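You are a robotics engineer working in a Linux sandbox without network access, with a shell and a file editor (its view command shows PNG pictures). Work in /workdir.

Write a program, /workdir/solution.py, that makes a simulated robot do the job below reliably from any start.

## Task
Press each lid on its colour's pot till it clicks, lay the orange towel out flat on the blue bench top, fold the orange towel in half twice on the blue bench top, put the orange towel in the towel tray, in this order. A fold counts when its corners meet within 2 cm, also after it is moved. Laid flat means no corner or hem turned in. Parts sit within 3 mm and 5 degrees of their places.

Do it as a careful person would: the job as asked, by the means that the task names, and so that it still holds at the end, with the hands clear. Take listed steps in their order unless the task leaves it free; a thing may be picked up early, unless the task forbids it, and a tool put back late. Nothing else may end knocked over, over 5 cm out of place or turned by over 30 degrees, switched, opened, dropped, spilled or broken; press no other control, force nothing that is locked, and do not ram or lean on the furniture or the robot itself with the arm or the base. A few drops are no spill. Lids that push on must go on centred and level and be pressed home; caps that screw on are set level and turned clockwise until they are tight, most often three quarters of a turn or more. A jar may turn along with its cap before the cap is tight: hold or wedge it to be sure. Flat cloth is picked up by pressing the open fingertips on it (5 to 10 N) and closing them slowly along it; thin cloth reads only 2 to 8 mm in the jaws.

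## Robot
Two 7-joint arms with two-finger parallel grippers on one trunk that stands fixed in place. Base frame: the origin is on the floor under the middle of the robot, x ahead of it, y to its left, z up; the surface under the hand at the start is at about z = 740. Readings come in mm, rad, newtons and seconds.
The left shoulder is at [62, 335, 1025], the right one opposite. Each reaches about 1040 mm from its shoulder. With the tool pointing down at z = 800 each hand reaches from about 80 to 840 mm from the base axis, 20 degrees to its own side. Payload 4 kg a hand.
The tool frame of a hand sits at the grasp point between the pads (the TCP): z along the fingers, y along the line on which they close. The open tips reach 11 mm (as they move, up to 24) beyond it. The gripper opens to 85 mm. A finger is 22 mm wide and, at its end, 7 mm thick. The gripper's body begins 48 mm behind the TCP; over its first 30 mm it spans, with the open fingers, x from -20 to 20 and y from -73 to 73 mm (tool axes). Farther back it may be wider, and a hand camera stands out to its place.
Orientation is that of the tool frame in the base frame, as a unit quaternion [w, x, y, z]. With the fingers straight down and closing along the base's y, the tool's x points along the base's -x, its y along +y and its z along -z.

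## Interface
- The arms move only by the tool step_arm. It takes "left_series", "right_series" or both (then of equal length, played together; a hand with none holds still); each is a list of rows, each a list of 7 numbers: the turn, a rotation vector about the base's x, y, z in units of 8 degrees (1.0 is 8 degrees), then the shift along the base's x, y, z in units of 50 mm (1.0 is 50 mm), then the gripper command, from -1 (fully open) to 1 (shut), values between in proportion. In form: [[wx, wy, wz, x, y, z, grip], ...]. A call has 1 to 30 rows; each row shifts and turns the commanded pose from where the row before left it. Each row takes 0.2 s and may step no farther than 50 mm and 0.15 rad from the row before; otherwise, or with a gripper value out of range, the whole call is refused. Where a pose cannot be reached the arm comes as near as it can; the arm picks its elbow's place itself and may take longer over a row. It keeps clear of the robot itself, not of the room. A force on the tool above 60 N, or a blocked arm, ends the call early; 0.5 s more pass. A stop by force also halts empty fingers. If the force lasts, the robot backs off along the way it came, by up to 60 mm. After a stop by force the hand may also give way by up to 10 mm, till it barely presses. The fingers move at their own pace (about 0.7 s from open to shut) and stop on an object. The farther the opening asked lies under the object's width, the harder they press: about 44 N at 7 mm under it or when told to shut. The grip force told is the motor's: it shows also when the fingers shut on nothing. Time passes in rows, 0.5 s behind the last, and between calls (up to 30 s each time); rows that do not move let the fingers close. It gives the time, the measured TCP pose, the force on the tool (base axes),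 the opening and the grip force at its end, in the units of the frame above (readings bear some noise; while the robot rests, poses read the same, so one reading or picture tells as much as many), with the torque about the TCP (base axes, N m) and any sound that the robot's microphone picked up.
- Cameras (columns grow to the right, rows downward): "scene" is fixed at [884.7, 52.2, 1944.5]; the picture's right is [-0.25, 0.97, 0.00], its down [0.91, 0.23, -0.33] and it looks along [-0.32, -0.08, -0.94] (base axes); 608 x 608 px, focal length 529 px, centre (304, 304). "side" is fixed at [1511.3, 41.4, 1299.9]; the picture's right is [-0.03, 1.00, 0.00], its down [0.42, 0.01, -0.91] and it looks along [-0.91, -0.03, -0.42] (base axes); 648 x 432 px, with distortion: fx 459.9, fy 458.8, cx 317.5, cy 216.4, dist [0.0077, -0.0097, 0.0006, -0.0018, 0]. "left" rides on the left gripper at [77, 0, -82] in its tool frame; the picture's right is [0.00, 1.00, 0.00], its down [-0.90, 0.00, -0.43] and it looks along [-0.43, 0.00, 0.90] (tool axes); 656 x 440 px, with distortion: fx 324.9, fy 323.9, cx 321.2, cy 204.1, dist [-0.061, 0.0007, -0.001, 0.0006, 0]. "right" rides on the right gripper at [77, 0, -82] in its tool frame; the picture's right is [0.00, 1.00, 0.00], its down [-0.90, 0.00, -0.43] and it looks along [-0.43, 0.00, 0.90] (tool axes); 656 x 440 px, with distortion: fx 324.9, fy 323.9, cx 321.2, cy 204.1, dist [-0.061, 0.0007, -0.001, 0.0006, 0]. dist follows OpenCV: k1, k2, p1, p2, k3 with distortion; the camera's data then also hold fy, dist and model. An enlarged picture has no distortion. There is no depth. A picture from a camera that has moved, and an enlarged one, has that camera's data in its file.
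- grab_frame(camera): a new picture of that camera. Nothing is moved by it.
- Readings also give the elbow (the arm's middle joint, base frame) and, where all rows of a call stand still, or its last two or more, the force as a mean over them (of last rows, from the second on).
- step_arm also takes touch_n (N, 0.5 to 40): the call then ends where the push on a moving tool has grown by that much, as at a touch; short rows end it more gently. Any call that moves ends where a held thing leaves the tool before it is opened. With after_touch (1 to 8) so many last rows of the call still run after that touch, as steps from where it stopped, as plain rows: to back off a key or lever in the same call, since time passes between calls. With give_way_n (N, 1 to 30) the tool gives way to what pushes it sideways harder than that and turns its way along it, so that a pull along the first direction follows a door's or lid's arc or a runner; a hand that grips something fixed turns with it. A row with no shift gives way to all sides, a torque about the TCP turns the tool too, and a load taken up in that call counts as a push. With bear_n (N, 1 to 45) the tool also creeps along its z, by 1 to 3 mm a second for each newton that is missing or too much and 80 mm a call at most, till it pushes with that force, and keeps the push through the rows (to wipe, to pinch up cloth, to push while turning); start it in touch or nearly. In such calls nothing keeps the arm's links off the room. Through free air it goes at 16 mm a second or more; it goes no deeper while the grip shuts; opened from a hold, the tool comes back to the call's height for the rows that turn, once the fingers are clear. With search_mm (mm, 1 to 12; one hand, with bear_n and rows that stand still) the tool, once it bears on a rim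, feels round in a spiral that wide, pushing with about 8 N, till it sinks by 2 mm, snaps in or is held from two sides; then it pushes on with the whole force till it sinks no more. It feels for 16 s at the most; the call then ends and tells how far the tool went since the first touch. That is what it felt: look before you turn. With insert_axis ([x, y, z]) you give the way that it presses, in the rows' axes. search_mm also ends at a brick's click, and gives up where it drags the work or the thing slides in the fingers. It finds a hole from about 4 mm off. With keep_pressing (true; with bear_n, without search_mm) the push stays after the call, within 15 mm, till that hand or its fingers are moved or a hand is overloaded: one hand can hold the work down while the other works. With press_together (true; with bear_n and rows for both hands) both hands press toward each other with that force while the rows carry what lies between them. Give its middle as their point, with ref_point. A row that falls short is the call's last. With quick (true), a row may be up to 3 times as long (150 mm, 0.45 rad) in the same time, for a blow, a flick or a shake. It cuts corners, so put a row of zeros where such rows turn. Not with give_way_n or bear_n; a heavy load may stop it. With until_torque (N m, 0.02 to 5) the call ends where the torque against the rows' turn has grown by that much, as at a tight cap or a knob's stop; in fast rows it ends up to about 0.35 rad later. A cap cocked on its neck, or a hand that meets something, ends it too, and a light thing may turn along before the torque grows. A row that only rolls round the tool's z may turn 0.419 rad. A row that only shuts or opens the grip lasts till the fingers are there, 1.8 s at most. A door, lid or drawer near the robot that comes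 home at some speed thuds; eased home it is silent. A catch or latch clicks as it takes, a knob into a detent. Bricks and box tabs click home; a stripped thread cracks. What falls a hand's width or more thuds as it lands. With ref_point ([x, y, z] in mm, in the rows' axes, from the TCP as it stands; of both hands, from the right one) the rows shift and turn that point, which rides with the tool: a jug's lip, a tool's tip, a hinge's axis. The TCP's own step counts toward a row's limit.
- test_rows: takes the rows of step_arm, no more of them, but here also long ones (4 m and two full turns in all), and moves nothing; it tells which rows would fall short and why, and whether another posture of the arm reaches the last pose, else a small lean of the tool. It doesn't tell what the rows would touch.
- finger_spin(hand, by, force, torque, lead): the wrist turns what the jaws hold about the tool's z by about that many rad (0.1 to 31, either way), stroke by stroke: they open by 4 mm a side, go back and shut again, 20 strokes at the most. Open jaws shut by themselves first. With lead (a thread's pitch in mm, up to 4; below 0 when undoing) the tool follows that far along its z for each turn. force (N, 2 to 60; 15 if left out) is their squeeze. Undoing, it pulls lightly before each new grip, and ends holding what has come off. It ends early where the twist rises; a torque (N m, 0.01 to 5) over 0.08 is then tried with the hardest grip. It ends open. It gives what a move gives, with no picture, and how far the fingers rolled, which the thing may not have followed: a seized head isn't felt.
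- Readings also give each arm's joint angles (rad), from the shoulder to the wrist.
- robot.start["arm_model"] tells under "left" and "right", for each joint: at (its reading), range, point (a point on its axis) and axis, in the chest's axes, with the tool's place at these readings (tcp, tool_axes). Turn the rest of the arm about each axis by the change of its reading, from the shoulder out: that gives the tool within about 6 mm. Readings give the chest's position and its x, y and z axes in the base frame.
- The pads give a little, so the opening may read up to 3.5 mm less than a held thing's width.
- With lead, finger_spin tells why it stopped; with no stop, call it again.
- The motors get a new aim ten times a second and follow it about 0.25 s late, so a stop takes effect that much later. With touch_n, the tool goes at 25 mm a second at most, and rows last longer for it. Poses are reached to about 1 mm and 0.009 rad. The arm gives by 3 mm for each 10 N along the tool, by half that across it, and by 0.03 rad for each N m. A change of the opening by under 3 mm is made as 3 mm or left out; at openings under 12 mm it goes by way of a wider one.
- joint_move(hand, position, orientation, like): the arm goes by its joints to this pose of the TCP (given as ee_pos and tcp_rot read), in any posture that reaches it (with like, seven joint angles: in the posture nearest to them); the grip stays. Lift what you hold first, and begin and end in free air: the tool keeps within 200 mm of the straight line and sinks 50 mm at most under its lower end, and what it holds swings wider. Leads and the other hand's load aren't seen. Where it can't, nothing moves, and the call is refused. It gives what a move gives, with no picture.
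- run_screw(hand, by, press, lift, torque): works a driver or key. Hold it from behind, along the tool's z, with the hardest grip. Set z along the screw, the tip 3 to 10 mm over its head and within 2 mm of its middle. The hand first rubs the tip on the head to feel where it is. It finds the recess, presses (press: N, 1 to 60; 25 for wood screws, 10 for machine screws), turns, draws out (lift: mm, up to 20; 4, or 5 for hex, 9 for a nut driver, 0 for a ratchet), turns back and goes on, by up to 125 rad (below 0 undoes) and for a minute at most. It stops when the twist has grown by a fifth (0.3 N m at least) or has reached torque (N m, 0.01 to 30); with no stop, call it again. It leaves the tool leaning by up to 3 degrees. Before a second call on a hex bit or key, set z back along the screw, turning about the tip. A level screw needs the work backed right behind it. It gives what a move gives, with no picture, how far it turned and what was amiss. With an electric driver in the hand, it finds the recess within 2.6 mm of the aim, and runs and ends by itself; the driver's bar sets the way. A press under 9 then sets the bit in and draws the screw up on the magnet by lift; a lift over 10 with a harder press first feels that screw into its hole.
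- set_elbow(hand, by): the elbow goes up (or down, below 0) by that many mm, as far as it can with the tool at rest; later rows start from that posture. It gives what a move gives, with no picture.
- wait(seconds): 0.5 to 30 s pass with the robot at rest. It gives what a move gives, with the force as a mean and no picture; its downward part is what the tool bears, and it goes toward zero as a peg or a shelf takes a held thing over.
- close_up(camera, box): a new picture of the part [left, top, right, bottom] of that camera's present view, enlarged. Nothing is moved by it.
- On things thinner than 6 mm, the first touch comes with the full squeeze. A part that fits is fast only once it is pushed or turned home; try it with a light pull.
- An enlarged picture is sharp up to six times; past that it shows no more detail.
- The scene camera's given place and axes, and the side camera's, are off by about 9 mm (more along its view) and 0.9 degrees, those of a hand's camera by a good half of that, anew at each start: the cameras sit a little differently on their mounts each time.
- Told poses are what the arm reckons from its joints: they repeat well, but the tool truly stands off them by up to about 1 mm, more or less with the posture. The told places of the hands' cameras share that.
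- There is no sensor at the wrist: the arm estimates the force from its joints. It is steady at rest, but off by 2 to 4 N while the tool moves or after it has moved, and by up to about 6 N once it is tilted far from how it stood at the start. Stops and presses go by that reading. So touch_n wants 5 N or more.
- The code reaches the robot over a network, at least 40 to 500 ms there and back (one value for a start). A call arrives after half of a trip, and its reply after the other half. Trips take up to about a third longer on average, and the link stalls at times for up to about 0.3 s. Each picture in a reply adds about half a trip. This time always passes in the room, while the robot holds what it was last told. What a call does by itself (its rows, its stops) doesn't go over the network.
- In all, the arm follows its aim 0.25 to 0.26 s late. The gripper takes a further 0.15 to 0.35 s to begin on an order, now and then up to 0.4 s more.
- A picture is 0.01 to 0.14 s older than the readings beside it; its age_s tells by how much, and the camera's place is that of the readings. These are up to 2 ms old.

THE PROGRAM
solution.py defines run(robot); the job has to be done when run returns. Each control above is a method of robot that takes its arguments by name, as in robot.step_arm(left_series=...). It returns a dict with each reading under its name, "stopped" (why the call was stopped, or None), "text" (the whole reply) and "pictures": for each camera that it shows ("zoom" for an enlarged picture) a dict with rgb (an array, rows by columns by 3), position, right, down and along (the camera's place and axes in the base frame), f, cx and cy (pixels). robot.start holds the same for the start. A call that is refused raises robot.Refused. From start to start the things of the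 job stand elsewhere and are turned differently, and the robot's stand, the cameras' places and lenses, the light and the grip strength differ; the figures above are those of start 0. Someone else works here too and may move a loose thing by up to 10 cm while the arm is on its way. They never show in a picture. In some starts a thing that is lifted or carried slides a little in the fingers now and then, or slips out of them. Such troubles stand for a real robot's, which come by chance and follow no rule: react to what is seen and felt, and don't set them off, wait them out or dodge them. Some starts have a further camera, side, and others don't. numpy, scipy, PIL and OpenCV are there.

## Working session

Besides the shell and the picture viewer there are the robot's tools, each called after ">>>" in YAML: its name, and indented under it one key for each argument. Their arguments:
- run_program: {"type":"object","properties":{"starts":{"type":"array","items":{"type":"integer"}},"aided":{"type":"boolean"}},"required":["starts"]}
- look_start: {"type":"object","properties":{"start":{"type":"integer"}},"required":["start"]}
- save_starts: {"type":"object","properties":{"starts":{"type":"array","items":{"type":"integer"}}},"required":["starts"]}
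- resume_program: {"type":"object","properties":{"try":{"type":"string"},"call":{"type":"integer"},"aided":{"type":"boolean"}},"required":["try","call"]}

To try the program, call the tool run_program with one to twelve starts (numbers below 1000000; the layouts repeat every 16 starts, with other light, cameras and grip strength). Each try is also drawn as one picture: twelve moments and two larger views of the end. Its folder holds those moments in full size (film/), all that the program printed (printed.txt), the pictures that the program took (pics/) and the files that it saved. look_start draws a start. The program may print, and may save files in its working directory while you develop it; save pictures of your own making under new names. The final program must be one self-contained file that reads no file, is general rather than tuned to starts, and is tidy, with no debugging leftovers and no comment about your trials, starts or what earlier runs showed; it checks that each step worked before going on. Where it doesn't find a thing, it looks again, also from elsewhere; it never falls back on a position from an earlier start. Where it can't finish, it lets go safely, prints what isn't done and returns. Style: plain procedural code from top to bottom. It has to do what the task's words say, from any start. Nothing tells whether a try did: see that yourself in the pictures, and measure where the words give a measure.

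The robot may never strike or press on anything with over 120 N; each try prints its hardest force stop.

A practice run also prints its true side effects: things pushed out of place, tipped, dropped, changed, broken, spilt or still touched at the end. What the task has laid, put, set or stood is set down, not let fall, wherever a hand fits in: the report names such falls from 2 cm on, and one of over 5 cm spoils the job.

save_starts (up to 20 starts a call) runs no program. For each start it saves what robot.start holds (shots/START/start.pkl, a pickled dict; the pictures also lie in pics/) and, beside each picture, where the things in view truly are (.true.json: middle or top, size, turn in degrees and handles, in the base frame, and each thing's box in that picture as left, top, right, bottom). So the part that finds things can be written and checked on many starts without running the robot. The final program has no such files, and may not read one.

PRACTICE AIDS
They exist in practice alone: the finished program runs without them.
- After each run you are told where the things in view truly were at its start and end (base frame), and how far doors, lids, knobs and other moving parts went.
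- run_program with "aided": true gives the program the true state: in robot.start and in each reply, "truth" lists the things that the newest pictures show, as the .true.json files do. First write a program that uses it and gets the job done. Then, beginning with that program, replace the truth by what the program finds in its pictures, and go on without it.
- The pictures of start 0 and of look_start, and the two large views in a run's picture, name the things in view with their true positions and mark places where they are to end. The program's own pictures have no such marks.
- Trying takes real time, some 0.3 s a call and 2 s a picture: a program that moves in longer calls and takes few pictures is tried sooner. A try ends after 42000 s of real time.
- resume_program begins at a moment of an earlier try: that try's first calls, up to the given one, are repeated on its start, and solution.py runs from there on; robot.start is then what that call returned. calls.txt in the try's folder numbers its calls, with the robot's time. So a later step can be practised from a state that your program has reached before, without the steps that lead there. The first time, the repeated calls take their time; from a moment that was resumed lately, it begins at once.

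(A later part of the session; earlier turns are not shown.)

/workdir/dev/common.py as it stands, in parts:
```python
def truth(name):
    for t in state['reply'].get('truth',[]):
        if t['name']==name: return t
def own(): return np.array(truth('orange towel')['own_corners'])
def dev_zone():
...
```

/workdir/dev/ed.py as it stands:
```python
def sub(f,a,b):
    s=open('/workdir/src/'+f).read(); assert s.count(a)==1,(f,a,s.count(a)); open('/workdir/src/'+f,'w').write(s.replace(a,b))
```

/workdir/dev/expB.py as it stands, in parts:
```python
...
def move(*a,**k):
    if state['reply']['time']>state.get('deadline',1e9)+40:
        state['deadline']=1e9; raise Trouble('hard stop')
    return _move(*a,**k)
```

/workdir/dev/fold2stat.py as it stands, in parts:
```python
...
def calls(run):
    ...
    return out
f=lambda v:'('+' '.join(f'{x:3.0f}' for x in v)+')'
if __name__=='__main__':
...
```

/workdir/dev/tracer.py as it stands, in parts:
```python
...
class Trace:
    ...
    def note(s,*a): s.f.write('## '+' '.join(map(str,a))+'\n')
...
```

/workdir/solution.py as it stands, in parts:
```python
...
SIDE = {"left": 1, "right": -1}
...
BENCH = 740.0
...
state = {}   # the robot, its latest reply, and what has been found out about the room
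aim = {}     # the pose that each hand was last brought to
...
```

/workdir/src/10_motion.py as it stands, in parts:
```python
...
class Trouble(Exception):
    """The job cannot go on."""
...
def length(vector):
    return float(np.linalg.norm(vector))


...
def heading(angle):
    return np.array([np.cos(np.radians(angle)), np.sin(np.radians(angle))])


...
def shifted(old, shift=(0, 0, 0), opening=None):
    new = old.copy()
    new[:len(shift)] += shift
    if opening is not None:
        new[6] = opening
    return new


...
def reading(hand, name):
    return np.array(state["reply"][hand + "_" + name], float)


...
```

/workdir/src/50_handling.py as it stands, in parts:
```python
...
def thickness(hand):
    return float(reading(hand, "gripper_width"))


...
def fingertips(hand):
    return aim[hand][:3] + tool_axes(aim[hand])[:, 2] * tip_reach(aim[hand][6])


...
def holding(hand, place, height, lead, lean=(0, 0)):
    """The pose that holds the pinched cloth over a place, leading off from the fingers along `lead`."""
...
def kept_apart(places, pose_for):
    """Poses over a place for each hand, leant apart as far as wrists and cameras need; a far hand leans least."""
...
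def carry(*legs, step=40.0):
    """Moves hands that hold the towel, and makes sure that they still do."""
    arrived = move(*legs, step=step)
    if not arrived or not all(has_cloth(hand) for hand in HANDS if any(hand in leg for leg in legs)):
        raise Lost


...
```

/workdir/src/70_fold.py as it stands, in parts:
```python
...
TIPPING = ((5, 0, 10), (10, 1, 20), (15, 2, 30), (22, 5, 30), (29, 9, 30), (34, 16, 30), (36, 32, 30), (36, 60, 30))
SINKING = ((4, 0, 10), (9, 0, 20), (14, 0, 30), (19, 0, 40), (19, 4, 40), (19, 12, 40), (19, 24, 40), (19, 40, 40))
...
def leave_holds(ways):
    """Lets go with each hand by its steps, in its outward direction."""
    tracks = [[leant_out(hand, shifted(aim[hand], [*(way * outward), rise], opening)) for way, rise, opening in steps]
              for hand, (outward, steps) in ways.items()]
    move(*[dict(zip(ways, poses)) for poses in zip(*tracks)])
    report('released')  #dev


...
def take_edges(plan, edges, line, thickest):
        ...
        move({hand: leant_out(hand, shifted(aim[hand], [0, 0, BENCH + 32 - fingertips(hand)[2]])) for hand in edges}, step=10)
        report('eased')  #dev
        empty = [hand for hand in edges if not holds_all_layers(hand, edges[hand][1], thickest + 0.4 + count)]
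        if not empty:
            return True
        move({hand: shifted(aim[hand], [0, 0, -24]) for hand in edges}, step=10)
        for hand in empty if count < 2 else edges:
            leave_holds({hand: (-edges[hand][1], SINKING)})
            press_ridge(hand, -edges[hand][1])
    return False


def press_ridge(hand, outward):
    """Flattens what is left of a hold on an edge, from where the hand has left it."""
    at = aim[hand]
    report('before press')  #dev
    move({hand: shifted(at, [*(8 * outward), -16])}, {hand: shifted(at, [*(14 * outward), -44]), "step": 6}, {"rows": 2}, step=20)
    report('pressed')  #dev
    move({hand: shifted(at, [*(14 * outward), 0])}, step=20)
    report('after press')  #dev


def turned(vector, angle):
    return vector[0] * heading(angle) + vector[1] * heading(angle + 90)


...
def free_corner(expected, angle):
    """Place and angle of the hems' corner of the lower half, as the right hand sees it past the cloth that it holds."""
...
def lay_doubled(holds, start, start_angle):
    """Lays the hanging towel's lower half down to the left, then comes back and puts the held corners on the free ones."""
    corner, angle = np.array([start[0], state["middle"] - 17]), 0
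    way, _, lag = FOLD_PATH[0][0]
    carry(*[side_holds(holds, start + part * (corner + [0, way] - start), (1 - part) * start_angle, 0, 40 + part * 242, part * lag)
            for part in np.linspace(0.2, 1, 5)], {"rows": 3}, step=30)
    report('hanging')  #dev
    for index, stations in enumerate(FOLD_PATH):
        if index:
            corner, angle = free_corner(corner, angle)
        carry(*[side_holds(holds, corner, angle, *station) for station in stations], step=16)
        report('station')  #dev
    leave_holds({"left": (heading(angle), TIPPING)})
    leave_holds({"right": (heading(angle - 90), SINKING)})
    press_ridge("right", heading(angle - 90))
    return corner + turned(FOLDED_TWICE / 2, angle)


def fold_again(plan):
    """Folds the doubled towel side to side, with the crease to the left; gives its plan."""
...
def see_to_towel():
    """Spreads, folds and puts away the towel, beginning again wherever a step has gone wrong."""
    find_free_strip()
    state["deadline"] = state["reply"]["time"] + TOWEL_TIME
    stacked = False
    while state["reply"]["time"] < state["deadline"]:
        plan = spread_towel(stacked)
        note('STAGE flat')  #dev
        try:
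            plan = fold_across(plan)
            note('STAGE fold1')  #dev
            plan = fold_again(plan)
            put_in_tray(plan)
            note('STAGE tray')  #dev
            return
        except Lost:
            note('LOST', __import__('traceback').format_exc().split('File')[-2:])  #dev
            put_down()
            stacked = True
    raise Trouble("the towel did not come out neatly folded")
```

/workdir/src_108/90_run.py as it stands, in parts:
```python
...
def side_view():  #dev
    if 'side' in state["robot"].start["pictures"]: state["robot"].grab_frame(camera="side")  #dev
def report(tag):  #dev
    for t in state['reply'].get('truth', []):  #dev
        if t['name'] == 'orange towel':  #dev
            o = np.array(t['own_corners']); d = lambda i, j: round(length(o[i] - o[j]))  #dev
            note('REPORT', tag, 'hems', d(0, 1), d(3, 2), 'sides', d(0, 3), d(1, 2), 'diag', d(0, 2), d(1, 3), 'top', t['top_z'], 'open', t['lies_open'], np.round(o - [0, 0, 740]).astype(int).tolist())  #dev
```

```bash
cd /workdir && ls runs/112_start138 runs/112_start138/film | head -50; for f in runs/112_start138/*.json runs/112_start138/*.txt; do echo "== $f"; head -c 600 $f; echo; done 2>/dev/null | head -80; nproc
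```

```text
runs/112_start138:
calls.txt
film
film.png
pics
printed.txt
shot_005.pkl
shot_008.pkl
shot_011.pkl
shot_014.pkl
shot_017.pkl
shot_020.pkl
shot_023.pkl
shot_026.pkl
shot_029.pkl
shot_034.pkl
shot_037.pkl
shot_040.pkl
shot_043.pkl
shot_046.pkl
shot_050.pkl
shot_053.pkl
shot_058.pkl
shot_074.pkl
shot_077.pkl
shot_080.pkl
shot_083.pkl
shot_086.pkl
shot_089.pkl
shot_092.pkl
shot_095.pkl
shot_100.pkl
shot_115.pkl
shot_118.pkl
shot_123.pkl
shot_138.pkl
shot_141.pkl
shot_146.pkl
shot_164.pkl
shot_167.pkl
shot_170.pkl
shot_174.pkl
shot_184.pkl
shot_187.pkl
shot_197.pkl
shot_205.pkl
shot_208.pkl
shot_218.pkl
shot_220.pkl
shot_227.pkl
== runs/112_start138/*.json

== runs/112_start138/calls.txt
1 7.9 s joint_move
2 15.0 s joint_move
3 16.9 s step_arm
4 17.8 s step_arm
5 18.0 s grab_frame
6 21.8 s step_arm
7 22.7 s step_arm
8 23.0 s grab_frame
9 24.6 s step_arm
10 25.5 s step_arm
11 25.7 s grab_frame
12 29.4 s step_arm
13 30.2 s step_arm
14 30.4 s grab_frame
15 34.2 s step_arm
16 35.1 s step_arm
17 35.3 s grab_frame
18 36.7 s step_arm
19 37.5 s step_arm
20 37.7 s grab_frame
21 40.4 s step_arm
22 41.4 s step_arm
23 41.5 s grab_frame
24 44.3 s step_arm
25 45.2 s step_arm
26 45.4 s grab_frame
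27 47.4 s step_arm
28 48.3 s step_arm
29 48.5 s grab_frame
30 51.6 s step_arm
31 52.9 s step_arm
== runs/112_start138/printed.txt
The lids are on, and the towel lies folded in the tray.

== runs/112_start138/trace.txt
1 join swing_to<take_over hand=left posit=[392.0, 555.0, 1000.0] t=7.9 real=5
     l [391.5, 555.2, 1000.2] F=[2.1, -1.4, 1.7] w=85.3 g=0.0 q=[-0.7, 0.3, -0.1, 1.7, 0.0, 1.2, -0.0]
     red pot lid ([668.0, -519.0, 746.0], 0)
     yellow pot lid ([880.0, -292.0, 746.0], 0)
     green pot lid ([554.0, -595.0, 746.0], 0)
     purple pot lid ([539.0, -485.0, 746.0], 0)
     towel [[602, -108, 741], [659, -170, 758], [666, -44, 741], [489, 5, 741]] open=0.28 top=795.0
2 join swing_to<take_over hand=right posit=[392.0, -555.0, 1000.0] t=15.0 real=9
     r [391.8, -554.6, 999.5] F=[-0.4, 0.9, 1.0] w
2
```

```bash
cd /workdir && cat > dev/flatstat.py <<'EOF'
import sys,glob,numpy as np
sys.path.insert(0,'/workdir/dev')
from fold2stat import calls,f
for run in sorted(sum((glob.glob('/workdir/runs/'+g) for g in sys.argv[1:]),[])):
    try: C=calls(run)
    except Exception as e: continue
    hist=[]
    for i,c in enumerate(C):
        for n in c['notes']:
            if n.startswith('keeper'): hist.append('K')
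            if n.startswith('ACTION') and '[[' in n: hist.append('h')
            if n.startswith('covered'): hist.append('L')
            if n.startswith('ACTION smooth'): hist.append('s')
            if n=='STAGE flat':
                o=c['tw']; near=np.argsort(o[:,0])[:2]; far=np.argsort(o[:,0])[2:]
                T,t=near[np.argsort(o[near,1])]; B,b=far[np.argsort(o[far,1])]
                d=lambda i,j:np.linalg.norm(o[i]-o[j])
                line=f"{run[-12:]}@{c['n']} {''.join(hist)[-8:]:>8} z T{o[T,2]:3.0f} t{o[t,2]:3.0f} B{o[B,2]:3.0f} b{o[b,2]:3.0f} hems {d(T,t):.0f} {d(B,b):.0f} sides {d(T,B):.0f} {d(t,b):.0f} diag {d(T,b)-d(t,B):3.0f}"
                for e in C[i+1:]:
                    if 'STAGE flat' in e['notes']: break
                    o=e['tw']
                    if 'STAGE fold1' in e['notes']: line+=f" | B-T {f(o[B]-o[T])} b-t {f(o[b]-o[t])}"
                    if 'STAGE fold2' in e['notes']: line+=f" | MOST {max(np.linalg.norm(u-v) for u in o for v in o):.0f}"
                print(line); hist=[]
EOF
python3 dev/flatstat.py '08*' '09*' '108*' '112*'
```

```text
080_start112@287      Ksh z T  2 t  1 B  7 b  2 hems 293 288 sides 434 434 diag  -1 | B-T (  6  -4  -4) b-t (  3  -3  -1) | MOST 252
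080_start113@241        K z T  2 t  1 B 14 b  1 hems 297 284 sides 433 437 diag   8 | B-T (  3   3  -1) b-t (  3  -2  -1)
080_start114@193        h z T  7 t  3 B  1 b  1 hems 293 292 sides 431 434 diag   4 | B-T (  2   4  -7) b-t (  1   3  -2)
080_start114@419     hKKK z T  7 t  6 B  1 b  1 hems 294 291 sides 435 434 diag   1 | B-T (  4  -4  -3) b-t (  2  -1  -7)
080_start115@275       KK z T  1 t  2 B  7 b  1 hems 293 279 sides 434 435 diag   7 | B-T (  9   7   0) b-t (  9   8  -2) | MOST 233
080_start120@396 hshshshK z T  3 t  1 B  1 b  1 hems 288 292 sides 435 429 diag  -8 | B-T (  6  -8   0) b-t (  2  -4  -3)
080_start122@273      hKs z T  1 t  3 B 24 b 20 hems 292 271 sides 424 425 diag  15 | B-T (  0   9   0) b-t (  3   8  -3) | MOST 51
080_start124@222        K z T  2 t  1 B 15 b  1 hems 293 287 sides 430 433 diag  10 | B-T (  0  -1  -3) b-t ( -1   2  -2) | MOST 8
080_start125@269        K z T  3 t  1 B  1 b  2 hems 294 283 sides 434 436 diag  -3 | B-T (  3  -6  -3) b-t (  3  -5  -2) | MOST 22
097_start131@274      KKL z T  1 t  3 B 11 b  3 hems 295 286 sides 435 433 diag   9 | B-T ( 18  38   0) b-t ( 32  24   2)
097_start131@393     hKLs z T  1 t  3 B 12 b  1 hems 294 282 sides 432 426 diag   9
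097_start131@461      shL z T  1 t  1 B  1 b  1 hems 294 292 sides 431 436 diag  -9 | B-T (  1 -34   0) b-t (-36 -31   4)
097_start133@225       KL z T  2 t  1 B 12 b  6 hems 293 287 sides 433 432 diag   4 | B-T (  5   1  -2) b-t (  5   1  -1) | MOST 10
097_start134@385  KKKLshL z T  1 t 11 B  3 b  1 hems 283 294 sides 433 426 diag  16 | B-T (  4   3  -3) b-t ( -5  14 -10) | MOST 42
097_start135@248       KL z T  3 t  1 B 12 b  2 hems 296 288 sides 432 434 diag   3 | B-T (  4  -2  -5) b-t (  3  -3  -1) | MOST 20
097_start136@233       KL z T  2 t  1 B  3 b  1 hems 296 288 sides 438 433 diag  -0 | B-T (  6  -1  -3) b-t (  4  -2  -2) | MOST 12
097_start136@440     KLKL z T  1 t  1 B  4 b  1 hems 290 282 sides 436 431 diag   4 | B-T (  9  -3  -1) b-t (  5   0   0) | MOST 32
097_start137@230       KL z T  1 t  1 B  5 b  8 hems 293 286 sides 435 434 diag   4 | B-T (  4  -1  -1) b-t (  1   1  -1) | MOST 16
097_start138@288    KLshL z T  1 t  1 B  4 b  5 hems 296 290 sides 434 434 diag  -4 | B-T (  3  -2  -1) b-t (  1  -2  -1) | MOST 267
097_start138@464      KKL z T  1 t  1 B 10 b  4 hems 292 286 sides 427 424 diag   6 | B-T (  6  19   1) b-t ( 19  19   0)
097_start139@386 KLKKLshL z T 21 t  3 B  1 b  6 hems 285 289 sides 424 434 diag -14 | B-T ( -3 -12 -18) b-t (  4  -3  -1) | MOST 26
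097_start140@219       KL z T  1 t  1 B 11 b  1 hems 293 286 sides 433 433 diag   9 | B-T (  5  -2  -1) b-t (  0  -2  -1) | MOST 34
097_start140@370      KhL z T  1 t  3 B 12 b  1 hems 293 278 sides 434 432 diag   1 | B-T (  3  -1  -1) b-t (  2  -2  -2) | MOST 35
097_start141@232      KhL z T  1 t  1 B  1 b  8 hems 293 289 sides 433 433 diag   7 | B-T (  5  19   0) b-t ( 18  19   0)
097_start141@372    hKKhL z T  1 t  1 B  1 b 14 hems 292 286 sides 429 428 diag  -9 | B-T (  0   8   0) b-t ( 18  12   1) | MOST 47
097_start142@227       KL z T  1 t  5 B  1 b  3 hems 294 292 sides 436 433 diag  -4 | B-T ( 34 -20   4) b-t (  7 -21  -4)
097_start142@342     hKKL z T  2 t  4 B  6 b  3 hems 295 289 sides 436 432 diag   1 | B-T (  6   0  -2) b-t (  4   0  -4) | MOST 41
097_start143@210       KL z T  3 t  1 B 16 b  3 hems 295 288 sides 428 431 diag   2
097_start143@273      shL z T  3 t  1 B 16 b  3 hems 295 289 sides 430 432 diag   6 | B-T (  5  -4  -3) b-t (  1  -5  -1) | MOST 41
097_start143@471     KKhL z T  1 t  5 B  1 b  1 hems 293 282 sides 434 437 diag  -2 | B-T (-34  28   4) b-t (  1  25   6)
108_start144@224       KL z T  1 t  4 B  5 b  1 hems 294 286 sides 436 433 diag   7 | B-T (  4   0  -3) b-t (  2  -1  -5) | MOST 11
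108_start145@261       KL z T  1 t  1 B  9 b  4 hems 298 290 sides 436 435 diag   1 | B-T (  1  -1  -1) b-t (  3  -3  -1) | MOST 10
108_start146@270   hLshLs z T 19 t  2 B  1 b  1 hems 289 293 sides 427 434 diag -12 | B-T ( -6  -9 -15) b-t ( -1  -4  -3) | MOST 40
108_start149@226       KL z T  2 t  1 B 12 b  4 hems 296 287 sides 433 433 diag   4 | B-T (  6   2  -2) b-t (  4   0  -1) | MOST 11
108_start149@393      KhL z T  7 t  1 B  7 b  4 hems 292 287 sides 429 434 diag  -1
108_start150@311   KKLshL z T  1 t  4 B  1 b  1 hems 293 292 sides 433 436 diag   2 | B-T (  2  -2  -1) b-t (  5   2  -1) | MOST 246
108_start151@279      KhL z T  1 t  1 B  1 b 16 hems 291 284 sides 429 429 diag  -8 | B-T (  3  -3  -1) b-t (  2   1  -1) | MOST 20
108_start152@303      KKL z T  2 t  1 B 12 b  2 hems 296 287 sides 433 433 diag   3 | B-T (  7  -1  -7) b-t (  6  -2  -1) | MOST 275
108_start153@218       KL z T  1 t  1 B  1 b  9 hems 290 286 sides 437 435 diag   1 | B-T (  2  -2  -1) b-t (  4   0  -1) | MOST 19
108_start154@228       KL z T  1 t  1 B  3 b  4 hems 292 288 sides 436 436 diag  -2 | B-T (  2  -3  -1) b-t (  2  -1  -1) | MOST 9
108_start155@265      KKL z T  1 t  1 B  9 b  1 hems 294 282 sides 434 435 diag  13 | B-T (  8   7   0) b-t (  4   6   0) | MOST 38
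112_start138@241       KL z T  1 t  1 B  2 b  1 hems 291 288 sides 435 436 diag   3 | B-T (  2  -4  -1) b-t (  2   0  -1) | MOST 21
112_start139@278     KKhL z T  1 t  1 B  1 b  1 hems 294 288 sides 435 434 diag  -2 | B-T (  4  -4   0) b-t (  2  -4  -1) | MOST 22
112_start140@251       KL z T  1 t  2 B 13 b  1 hems 295 285 sides 431 434 diag   6 | B-T (  2  -2  -1) b-t (  2  -3  -3) | MOST 18
112_start141@265     KKLs z T  1 t  1 B  8 b 22 hems 296 286 sides 435 425 diag  -2 | B-T (  2   1  -3) b-t (  3   0  -1) | MOST 30
112_start143@220       KL z T  2 t  1 B 12 b  2 hems 296 289 sides 434 435 diag   1 | B-T (  3   1  -4) b-t (  3  -2  -1) | MOST 38
112_start144@237       KL z T  1 t  1 B  6 b  1 hems 293 289 sides 436 434 diag   6 | B-T (  6  -1  -2) b-t (  2  -2  -1) | MOST 12
112_start144@371       KL z T  2 t  1 B 11 b  1 hems 295 290 sides 435 437 diag   4 | B-T (  2  -2  -3) b-t (  3   1  -2)
112_start146@246       hL z T  6 t  2 B  1 b  1 hems 295 290 sides 433 435 diag   5 | B-T (  4   4  -7) b-t (  1   2  -2) | MOST 136
112_start146@420      KLs z T 24 t  5 B  1 b  1 hems 275 294 sides 407 428 diag  -0
112_start150@282      KKL z T  5 t  1 B 12 b  1 hems 295 274 sides 430 437 diag  -8 | B-T (  3 -19  -7) b-t (-19 -26   2)
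112_start151@248       KL z T  9 t  1 B  9 b  2 hems 293 290 sides 432 436 diag  -6 | B-T ( -3  -5  -9) b-t (  2  -2  -2) | MOST 22
112_start152@232       KL z T  1 t  1 B 10 b  1 hems 298 278 sides 436 436 diag   0 | B-T (  5   3  -1) b-t (  8  -2  -1) | MOST 23
112_start153@281     KKLs z T  1 t  1 B 21 b  1 hems 296 273 sides 427 436 diag  24 | B-T (  2  10   0) b-t ( 10  10   0) | MOST 35
112_start155@285    KKLhL z T  1 t  1 B  2 b  1 hems 294 291 sides 436 437 diag  -8 | B-T (  2  -5  -1) b-t (  4  -5  -1) | MOST 30
```

```bash
cd /workdir && python3 dev/fold2stat.py '108*' | cut -c1-200; grep -h "layers\|slack\|edge " runs/108_start150/trace.txt runs/108_start152/trace.txt runs/112_start155/trace.txt runs/112_start143/trace.txt runs/112_start146/trace.txt | cut -c1-150; diff src_108/70_fold.py src/70_fold.py; cat dev/jaws.py
```

```text
144@245 B-T (  4   0  -3) b-t (  2  -1  -5)
   257 eased w 7.1 T (-12  -0 -15) B (-10   0 -21)
   263 hang  w 5.3 T ( -3  -1 -17) B (  1  -2 -22) b-t (  6  -3  -3)
   273 down  w 5.3 T ( -6  -3 -15) B ( -3  -2 -21) b ( -1 -36 -31) t ( -5 -28 -34)
   282 end         T (-13 -37 -31) B ( -7 -38 -32) b ( -7 -42 -34) t (-13 -33 -34) MOST 11
145@282 B-T (  1  -1  -1) b-t (  3  -3  -1)
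   294 eased w 5.3 T (-12   1 -19) B (-10   1 -25)
   300 hang  w 5.3 T ( -6  -1 -21) B ( -2  -2 -26) b-t (  7   1  -2)
   310 down  w 5.3 T ( -8  -2 -21) B ( -4  -2 -27) b ( -9 -38 -31) t (-15 -30 -35)
   319 end         T (-12 -35 -32) B ( -9 -34 -33) b ( -8 -42 -35) t (-14 -34 -35) MOST 10
146@291 B-T ( -6  -9 -15) b-t ( -1  -4  -3)
   302 eased w 2.9 T (-10   0   6) B (-12   2 -24)
   308 hang  w 2.9 T ( -6   2   4) B ( -4   0 -27) b-t ( -2 -11   1)
   318 down  w 2.9 T ( -5   1   5) B ( -6  -0 -26) b ( -9 -35 -26) t (-11 -33 -34)
   327 end         T (  3 -10  -5) B ( -7 -12 -30) b ( -9 -36 -30) t (-11 -33 -34) MOST 40
149@247 B-T (  6   2  -2) b-t (  4   0  -1)
   259 eased w 4.0 T (-13   2 -20) B ( -8   3 -25)
   265 hang  w 4.0 T ( -4  -1 -23) B (  2  -2 -26) b-t (  0  -2   1)
   275 down  w 4.0 T ( -8  -1 -21) B ( -3  -1 -25) b ( -8 -35 -28) t (-11 -24 -32)
   284 end         T ( -6 -32 -27) B ( -2 -31 -29) b ( -8 -36 -30) t (-11 -26 -33) MOST 11
150@332 B-T (  2  -2  -1) b-t (  5   2  -1)
   343 eased w 6.4 T ( -9  -2  -9) B (-10   0 -24)
   349 hang  w 6.0 T ( -6  -2 -12) B (148 -116 -230) b-t (160 -36 -19)
   359 down  w 5.6 T ( -7  -2 -10) B (232 -55 -23) b (173 -65 -33) t (-10 -39 -34)
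   368 end         T (-12 -31 -33) B (233 -54 -23) b (174 -65 -32) t (-10 -42 -34) MOST 246
151@301 B-T (  3  -3  -1) b-t (  2   1  -1)
   312 eased w 3.6 T (  2   0  -7) B ( -6   2 -23)
   318 hang  w 3.6 T (  5  -0  -6) B (  3  -2 -24) b-t ( 10  -5 -14)
   328 down  w 3.6 T (  4   0  -7) B ( -1  -2 -24) b ( -7 -33 -28) t ( -8 -13 -32)
   337 end         T ( -5 -24 -22) B (  1 -32 -31) b ( -8 -36 -32) t ( -9 -16 -33) MOST 20
152@324 B-T (  7  -1  -7) b-t (  6  -2  -1)
   336 eased w 7.2 T ( -9  -3  -8) B ( -5   1 -25)
   342 hang  w 7.2 T ( -4  -4 -10) B (204 -116 -237) b-t ( 89  12 -24)
   352 down  w 7.2 T ( -7  -4  -9) B (245 -42 -33) b ( 94 -104 -31) t ( -9 -35 -28)
   365 end         T ( -8 -31 -33) B (267 -40 -33) b (112 -102 -19) t ( 12 -49 -30) MOST 275
153@239 B-T (  2  -2  -1) b-t (  4   0  -1)
   251 eased w 4.3 T (-10   1 -19) B ( -8   1 -24)
   257 hang  w 4.3 T ( -0  -2 -22) B (  3  -2 -25) b-t ( -7  -4  -1)
   267 down  w 4.3 T ( -5  -3 -21) B ( -4  -3 -24) b ( -2 -40 -32) t (-10 -22 -34)
   276 end         T ( -6 -34 -32) B ( -7 -32 -32) b ( -4 -48 -34) t (-13 -31 -35) MOST 19
154@249 B-T (  2  -3  -1) b-t (  2  -1  -1)
   261 eased w 4.8 T (-11   0 -19) B ( -9   0 -24)
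   267 hang  w 4.8 T ( -2  -3 -22) B (  2  -4 -26) b-t (  1  -4  -1)
   277 down  w 4.8 T ( -6  -2 -21) B ( -4  -2 -26) b (-10 -36 -31) t (-14 -27 -34)
   286 end         T (-10 -34 -31) B ( -8 -31 -31) b (-10 -39 -34) t (-14 -30 -34) MOST 9
155@286 B-T (  8   7   0) b-t (  4   6   0)
   297 eased w 3.2 T (-12   1 -22) B (  1   2 -18)
   303 hang  w 3.2 T ( -2  -2 -25) B (  9  -3 -15) b-t (  5 -23 -24)
   313 down  w 3.2 T ( -8  -1 -25) B (  4  -0 -18) b (-11 -37 -34) t (-23  -1 -32)
   322 end         T (-10 -29 -32) B (  5 -23 -28) b (-11 -39 -34) t (-23  -3 -31) MOST 38
## edge was [ 371.9 -167.4]
## edge is [ 371.9 -170.4]
345 step snap<holds_all_layers right=1 t=722.9 real=1380
346 grab view_from<snap<holds_all_layers<take_edges camer=right
## layers right 6.4 0.0
347 step snap<holds_all_layers left_=1 t=724.4 real=1387
348 grab view_from<snap<holds_all_layers<take_edges camer=left
## layers left 2.3 0.0
## slack [('left', 6.1, 12.5)]
## slack [('right', 4.0, 4.7)]
## edge was [ 373.6 -229.2]
## edge is [ 373.6 -230.2]
## slack [('left', 2.5, 11.2)]
338 step snap<holds_all_layers right=1 t=630.0 real=1527
339 grab view_from<snap<holds_all_layers<take_edges camer=right
## layers right 7.2 0.0
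340 step snap<holds_all_layers left_=1 t=631.1 real=1532
341 grab view_from<snap<holds_all_layers<take_edges camer=left
## layers left 2.2 0.0
## edge was [ 374.7 -165.2]
## edge is [ 374.7 -167.2]
## slack [('right', 10.8, 25.4), ('left', 3.2, 12.6)]
## slack [('right', 10.4, 25.5)]
## slack [('right', 10.4, 27.6)]
322 step snap<holds_all_layers right=1 t=608.2 real=1339
323 grab view_from<snap<holds_all_layers<take_edges camer=right
## layers right 10.8 1.0
324 step snap<holds_all_layers left_=1 t=609.4 real=1346
325 grab view_from<snap<holds_all_layers<take_edges camer=left
## layers left 2.4 0.0
339 step snap<holds_all_layers right=1 t=630.6 real=1463
340 grab view_from<snap<holds_all_layers<take_edges camer=right
## layers right 5.2 0.0
341 step snap<holds_all_layers left_=1 t=631.8 real=1471
342 grab view_from<snap<holds_all_layers<take_edges camer=left
## layers left 2.4 0.0
## edge was [ 371.7 -167.6]
## edge is [ 371.7 -170.6]
## slack [('right', 6.5, 5.9), ('left', 3.6, 4.8)]
## slack [('right', 5.6, 15.0)]
## slack [('right', 5.6, 13.2)]
257 step snap<holds_all_layers right=1 t=490.7 real=925
258 grab view_from<snap<holds_all_layers<take_edges camer=right
## layers right 5.9 0.0
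259 step snap<holds_all_layers left_=1 t=492.1 real=933
260 grab view_from<snap<holds_all_layers<take_edges camer=left
## layers left 3.2 0.0
274 step snap<holds_all_layers right=1 t=515.7 real=1045
275 grab view_from<snap<holds_all_layers<take_edges camer=right
## layers right 3.2 0.55
276 step snap<holds_all_layers left_=1 t=517.1 real=1052
277 grab view_from<snap<holds_all_layers<take_edges camer=left
## layers left 3.2 0.0
291 step snap<holds_all_layers right=1 t=539.9 real=1168
292 grab view_from<snap<holds_all_layers<take_edges camer=right
## layers right 4.9 0.0
293 step snap<holds_all_layers left_=1 t=541.3 real=1176
294 grab view_from<snap<holds_all_layers<take_edges camer=left
## layers left 3.2 0.0
## edge was [ 376.  -113.5]
## edge is [ 376.  -113.5]
## slack [('left', 2.9, 8.1)]
281 step snap<holds_all_layers right=1 t=495.8 real=682
282 grab view_from<snap<holds_all_layers<take_edges camer=right
## layers right 2.3 0.0
283 step snap<holds_all_layers left_=1 t=497.4 real=689
284 grab view_from<snap<holds_all_layers<take_edges camer=left
## layers left 2.3 0.0
8c8
< EDGE_DEPTH = 39.0                    # how far in from its side the folded towel is held
---
> EDGE_DEPTH = 40.0                    # how far in from its side the folded towel is held
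17c17
<              ((26, 42, 2), (-6, 9, 0)))
---
>              ((26, 42, 2), (-11, 9, 0)))
20c20
< TRAY_PATH = ((-76, -90, 62, 50), (-68, -30, 40, 42), (-45, 45, 24, 28), (10, 72, 16, 10), (78, 72, 13, -3))
---
> TRAY_PATH = ((-76, -90, 62, 50), (-68, -30, 44, 42), (-45, 35, 34, 30), (10, 59, 30, 10), (66, 60, 28, -4), (78, 60, 13, -6))
28a29,42
> def corners_meet(plan):
>     """Whether the four corners of the twice folded towel lie within 2 cm of each other.
> 
>     Where they do not, they make steps in its outline, or one layer sticks out and widens the hems' end.
>     """
>     shape = shape_of(plan)
>     points = plan["outline"] @ np.column_stack([shape["along"], left_of(shape["along"])])
>     end = points[points[:, 0] < points[:, 0].min() + 50]
>     stack = end[end[:, 1] < end[:, 1].min() + 60]
>     steps = length(stack[np.argmin(stack @ [5, 1])] - stack[np.argmin(stack @ [1, 5])])
>     note('meet', round(steps, 1), round(np.ptp(end[:, 1]), 1))  #dev
>     return neatly_folded(shape, FOLDED_TWICE, 18) and steps < 23.5 and np.ptp(end[:, 1]) < FOLDED_TWICE[1] + 9.5
> 
> 
94,95c108,109
< def holds_all_layers(hand, inward):
<     """Whether the hand has cloth and has left no layer lying on the bench outside its fingers."""
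---
> def holds_all_layers(hand, inward, thickest):
>     """Whether the hand squeezes its cloth flat and has left no layer lying on the bench outside its fingers."""
99c113
<     return has_cloth(hand) and seen < 0.3
---
>     return has_cloth(hand) and thickness(hand) < thickest and seen < 0.3
102c116
< def take_edges(plan, edges, line):
---
> def take_edges(plan, edges, line, thickest):
124c138
<         ease_up({hand: (edges[hand][0], None, -SIDE[hand] * line) for hand in empty})
---
>         ease_up({hand: (edges[hand][0], None, -SIDE[hand] * line) for hand in empty}, thickest)
127c141
<         empty = [hand for hand in edges if not holds_all_layers(hand, edges[hand][1])]
---
>         empty = [hand for hand in edges if not holds_all_layers(hand, edges[hand][1], thickest + 0.4 + count)]
201c215
<         if take_edges(None if count else plan, edges, line):
---
>         if take_edges(None if count else plan, edges, line, 5.4):
204c218,222
<             return overview(400, lay_doubled(holds, hem, angle))
---
>             plan = overview(400, lay_doubled(holds, hem, angle))
>             note('STAGE fold2')  #dev
>             if corners_meet(plan) and not corner_stands_up(shape_of(plan)):
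>                 return plan
>             break
226,227d243
<         if not neatly_folded(shape, FOLDED_TWICE, 6 if count else 0):
<             break
230c246
<         if take_edges(None if count else plan, {"left": (edge, -along, 32, angle + 90, 4)}, along):
---
>         if take_edges(None if count else plan, {"left": (edge, -along, 32, angle + 90, 4)}, along, 12):
232,233c248,249
<             shape = shape_of(overview(400, state["tray"][0]))
<             if neatly_folded(shape, FOLDED_TWICE, 1) and max(outside("tray", corner) for corner in shape["corners"]) < 0:
---
>             plan = overview(400, state["tray"][0], BENCH + 6)
>             if corners_meet(plan) and max(outside("tray", point) for point in plan["outline"]) < 3:
236a253,254
>         if not corners_meet(plan):
>             break
252d269
<             note('STAGE fold2')  #dev
"""jaws.py cols RUN:n ... : the jaws' part of hand pictures"""
import sys; sys.path.insert(0,'/workdir/dev')
from viz import *
import glob
cols=int(sys.argv[1]); ims=[]
for item in sys.argv[2:]:
    run,ns=item.split(':'); run=sorted(glob.glob('/workdir/runs/*'+run))[-1]
    for n in ns.split(','):
        d=load(f'{run}/shot_{int(n):03d}.pkl'); im=np.ascontiguousarray(d['cam']['rgb'][...,::-1]); cx=int(d['cam']['cx'])
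        im=cv2.resize(im[170:410,cx-120:cx+120],(480,480),interpolation=cv2.INTER_CUBIC); cv2.putText(im,run.split('start')[-1]+':'+n+' w '+str(d['state'][d['camera']+'_gripper_width']),(4,16),0,.6,(0,255,255),2); ims.append(im)
grid(ims,cols)
```

```bash
cd /workdir && cp -r src src_112 && cat dev/ed.py && python3 - <<'EOF'
import sys; sys.path.insert(0,'dev')
from ed import sub
sub('70_fold.py','''    leave_holds({"left": (heading(angle), TIPPING)})
    leave_holds({"right": (heading(angle - 90), SINKING)})
    press_ridge("right", heading(angle - 90))
    return corner''','''    leave_holds({"right": (heading(angle - 90), SINKING)})
    above = press_ridge("right", heading(angle - 90))
    leave_holds({"left": (heading(angle), TIPPING)})
    move({"right": above}, step=20)
    report('after press')  #dev
    return corner''')
sub('70_fold.py','''    """Flattens what is left of a hold on an edge, from where the hand has left it."""
    at = aim[hand]
    report('before press')  #dev
    move({hand: shifted(at, [*(8 * outward), -16])}, {hand: shifted(at, [*(14 * outward), -44]), "step": 6}, {"rows": 2}, step=20)
    report('pressed')  #dev
    move({hand: shifted(at, [*(14 * outward), 0])}, step=20)
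    report('after press')  #dev
''','''    """Presses down what is left of a hold on an edge, from where the hand has left it; gives a pose to rise to."""
    above = shifted(aim[hand], 14 * outward)
    low = shifted(above, [0, 0, BENCH + 1 - fingertips(hand)[2]])
    move({hand: shifted(aim[hand], [*(8 * outward), -16])}, {hand: shifted(low, [0, 0, 5]), "step": 6}, {hand: low}, {"rows": 2}, step=20)
    note('press', reading(hand, 'ft_force'), fingertips(hand))  #dev
    report('pressed')  #dev
    return above
''')
sub('70_fold.py','''            press_ridge(hand, -edges[hand][1])
''','''            move({hand: press_ridge(hand, -edges[hand][1])}, step=20)
''')
sub('70_fold.py','thickest + 0.4 + count','thickest + 0.7 + count')
EOF
cat > dev/exp44.py <<'EOF'
exec(open('/workdir/dev/common.py').read())
TOWEL_TIME = 330
f3=lambda v:'('+' '.join(f'{x:3.0f}' for x in v)+')'
def report(tag):
    for t in state['reply'].get('truth', []):
        if t['name'] == 'orange towel':
            o = np.array(t['own_corners']); d = lambda i, j: round(length(o[i] - o[j]))
            note('REPORT', tag, 'hems', d(0, 1), d(3, 2), 'sides', d(0, 3), d(1, 2), 'diag', d(0, 2), d(1, 3), 'top', t['top_z'], 'open', t['lies_open'], np.round(o - [0, 0, 740]).astype(int).tolist())
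_move=move
def move(*a,**k):
    if state['reply']['time']>state.get('deadline',1e9)+40:
        state['deadline']=1e9; raise Trouble('hard stop')
    return _move(*a,**k)
_fa=fold_across
def fold_across(plan):
    o=own(); near=np.argsort(o[:,0])[:2]; far=np.argsort(o[:,0])[2:]
    T,t=near[np.argsort(o[near,1])]; B,b=far[np.argsort(o[far,1])]; state['ids']=(T,B,t,b)
    return _fa(plan)
def holds2(holds,corner,angle,way,height,lag,drop=29,tilt=0):
    places = {hand: corner + turned([0, way], angle) + turned(hold, angle - lag) for hand, hold in holds.items()}
    heights = {"right": height, "left": height - np.interp(height, (20, 110), (0, drop))}
    return kept_apart(places, lambda hand, lean: holding(hand, places[hand], heights[hand], -SIDE[hand] * heading(angle - lag), lean+np.array([0,-tilt])))
BACK=[(94,134,11),(92,126,10),(56,82,6),(26,42,2),(-11,9,0)]
V0=[(-148,264,11),(-24,238,11),(20,216,11),(62,172,11)]
VAR={'base':(0,V0,BACK),
 'full':(-45,[(-120,264,11),(-24,238,11),(20,216,11),(62,172,11),(140,110,8),(185,60,4)],[(140,90,8),(98,120,10)]+BACK[2:]),
 'level':(0,[(w,h,0,0) for w,h,l in V0],[(w,h,0,0) for w,h,l in BACK]),
 'lag20':(0,[(w,h,20) for w,h,l in V0],BACK),
 'nodrag':(0,[(-50,268,6),(-36,244,6),(5,208,8),(50,168,11)],BACK),
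 'mid':(-45,[(-120,264,11),(-24,238,11),(20,216,11),(62,172,11),(130,125,6),(180,120,6)],[(98,124,10)]+BACK[2:]),
 'tilt':(0,[(w,h,l,29,28) for w,h,l in V0],[(94,134,11,29,10)]+BACK[1:]),
 'low':(0,[(w,h,4,55) for w,h,l in V0],BACK)}
_ld=lay_doubled
def lay_doubled(holds,start,start_angle):
    state['deadline']=state['reply']['time']+420
    T,B,t,b=state['ids']; names=list(VAR)[1:]; import os; n=int(os.getcwd().split('start')[-1]); k=n%len(names)
    here,ang=start,start_angle
    for name in ['base']+names[k:]+names[:k]:
        off,out,back=VAR[name]; corner=np.array([start[0],state['middle']-17+off]); way,_,lag=out[0][:3]
        carry(*[holds2(holds,here+p*(corner+[0,way]-here),(1-p)*ang,0,40+p*242,p*lag,*out[0][3:]) for p in np.linspace(.2,1,5)],{'rows':3},step=30)
        o=own(); line='hang '+f3(o[b]-o[t])
        carry(*[holds2(holds,corner,0,*s) for s in out],step=16)
        o=own(); line+=' out '+f3(o[b]-o[t])+' at '+f3(o[b][:2]-corner)
        if name in('base','full'): side_view()
        here,ang=free_corner(o[b][:2],0) if name not in ('full','mid') else (o[b][:2],-3); b0=o[b]
        carry(*[holds2(holds,here,ang,*s) for s in back],step=16)
        o=own(); note('VAR',name,line,'back',f3(o[b]-o[t]),'moved',f3(o[b]-b0),'ang',round(ang),'top',truth('orange towel')['top_z']-740,'T',f3(o[T]-fingertips('right')),thickness('right'),thickness('left'))
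    r=_ld(holds,np.array([start[0],here[1]]),ang); state['deadline']=state['reply']['time']+75
    return r
_cm=corners_meet; _cs=corner_stands_up
corners_meet=lambda p:_cm(p) or True
_pit=put_in_tray
def put_in_tray(plan):
    try: _pit(plan)
    except Lost: note('LOST tray')
    note('STAGE tray')
    raise Trouble('end')
EOF
python3 build.py dev/exp44.py
```

```text
def sub(f,a,b):
    s=open('/workdir/src/'+f).read(); assert s.count(a)==1,(f,a,s.count(a)); open('/workdir/src/'+f,'w').write(s.replace(a,b))
1779 lines
```

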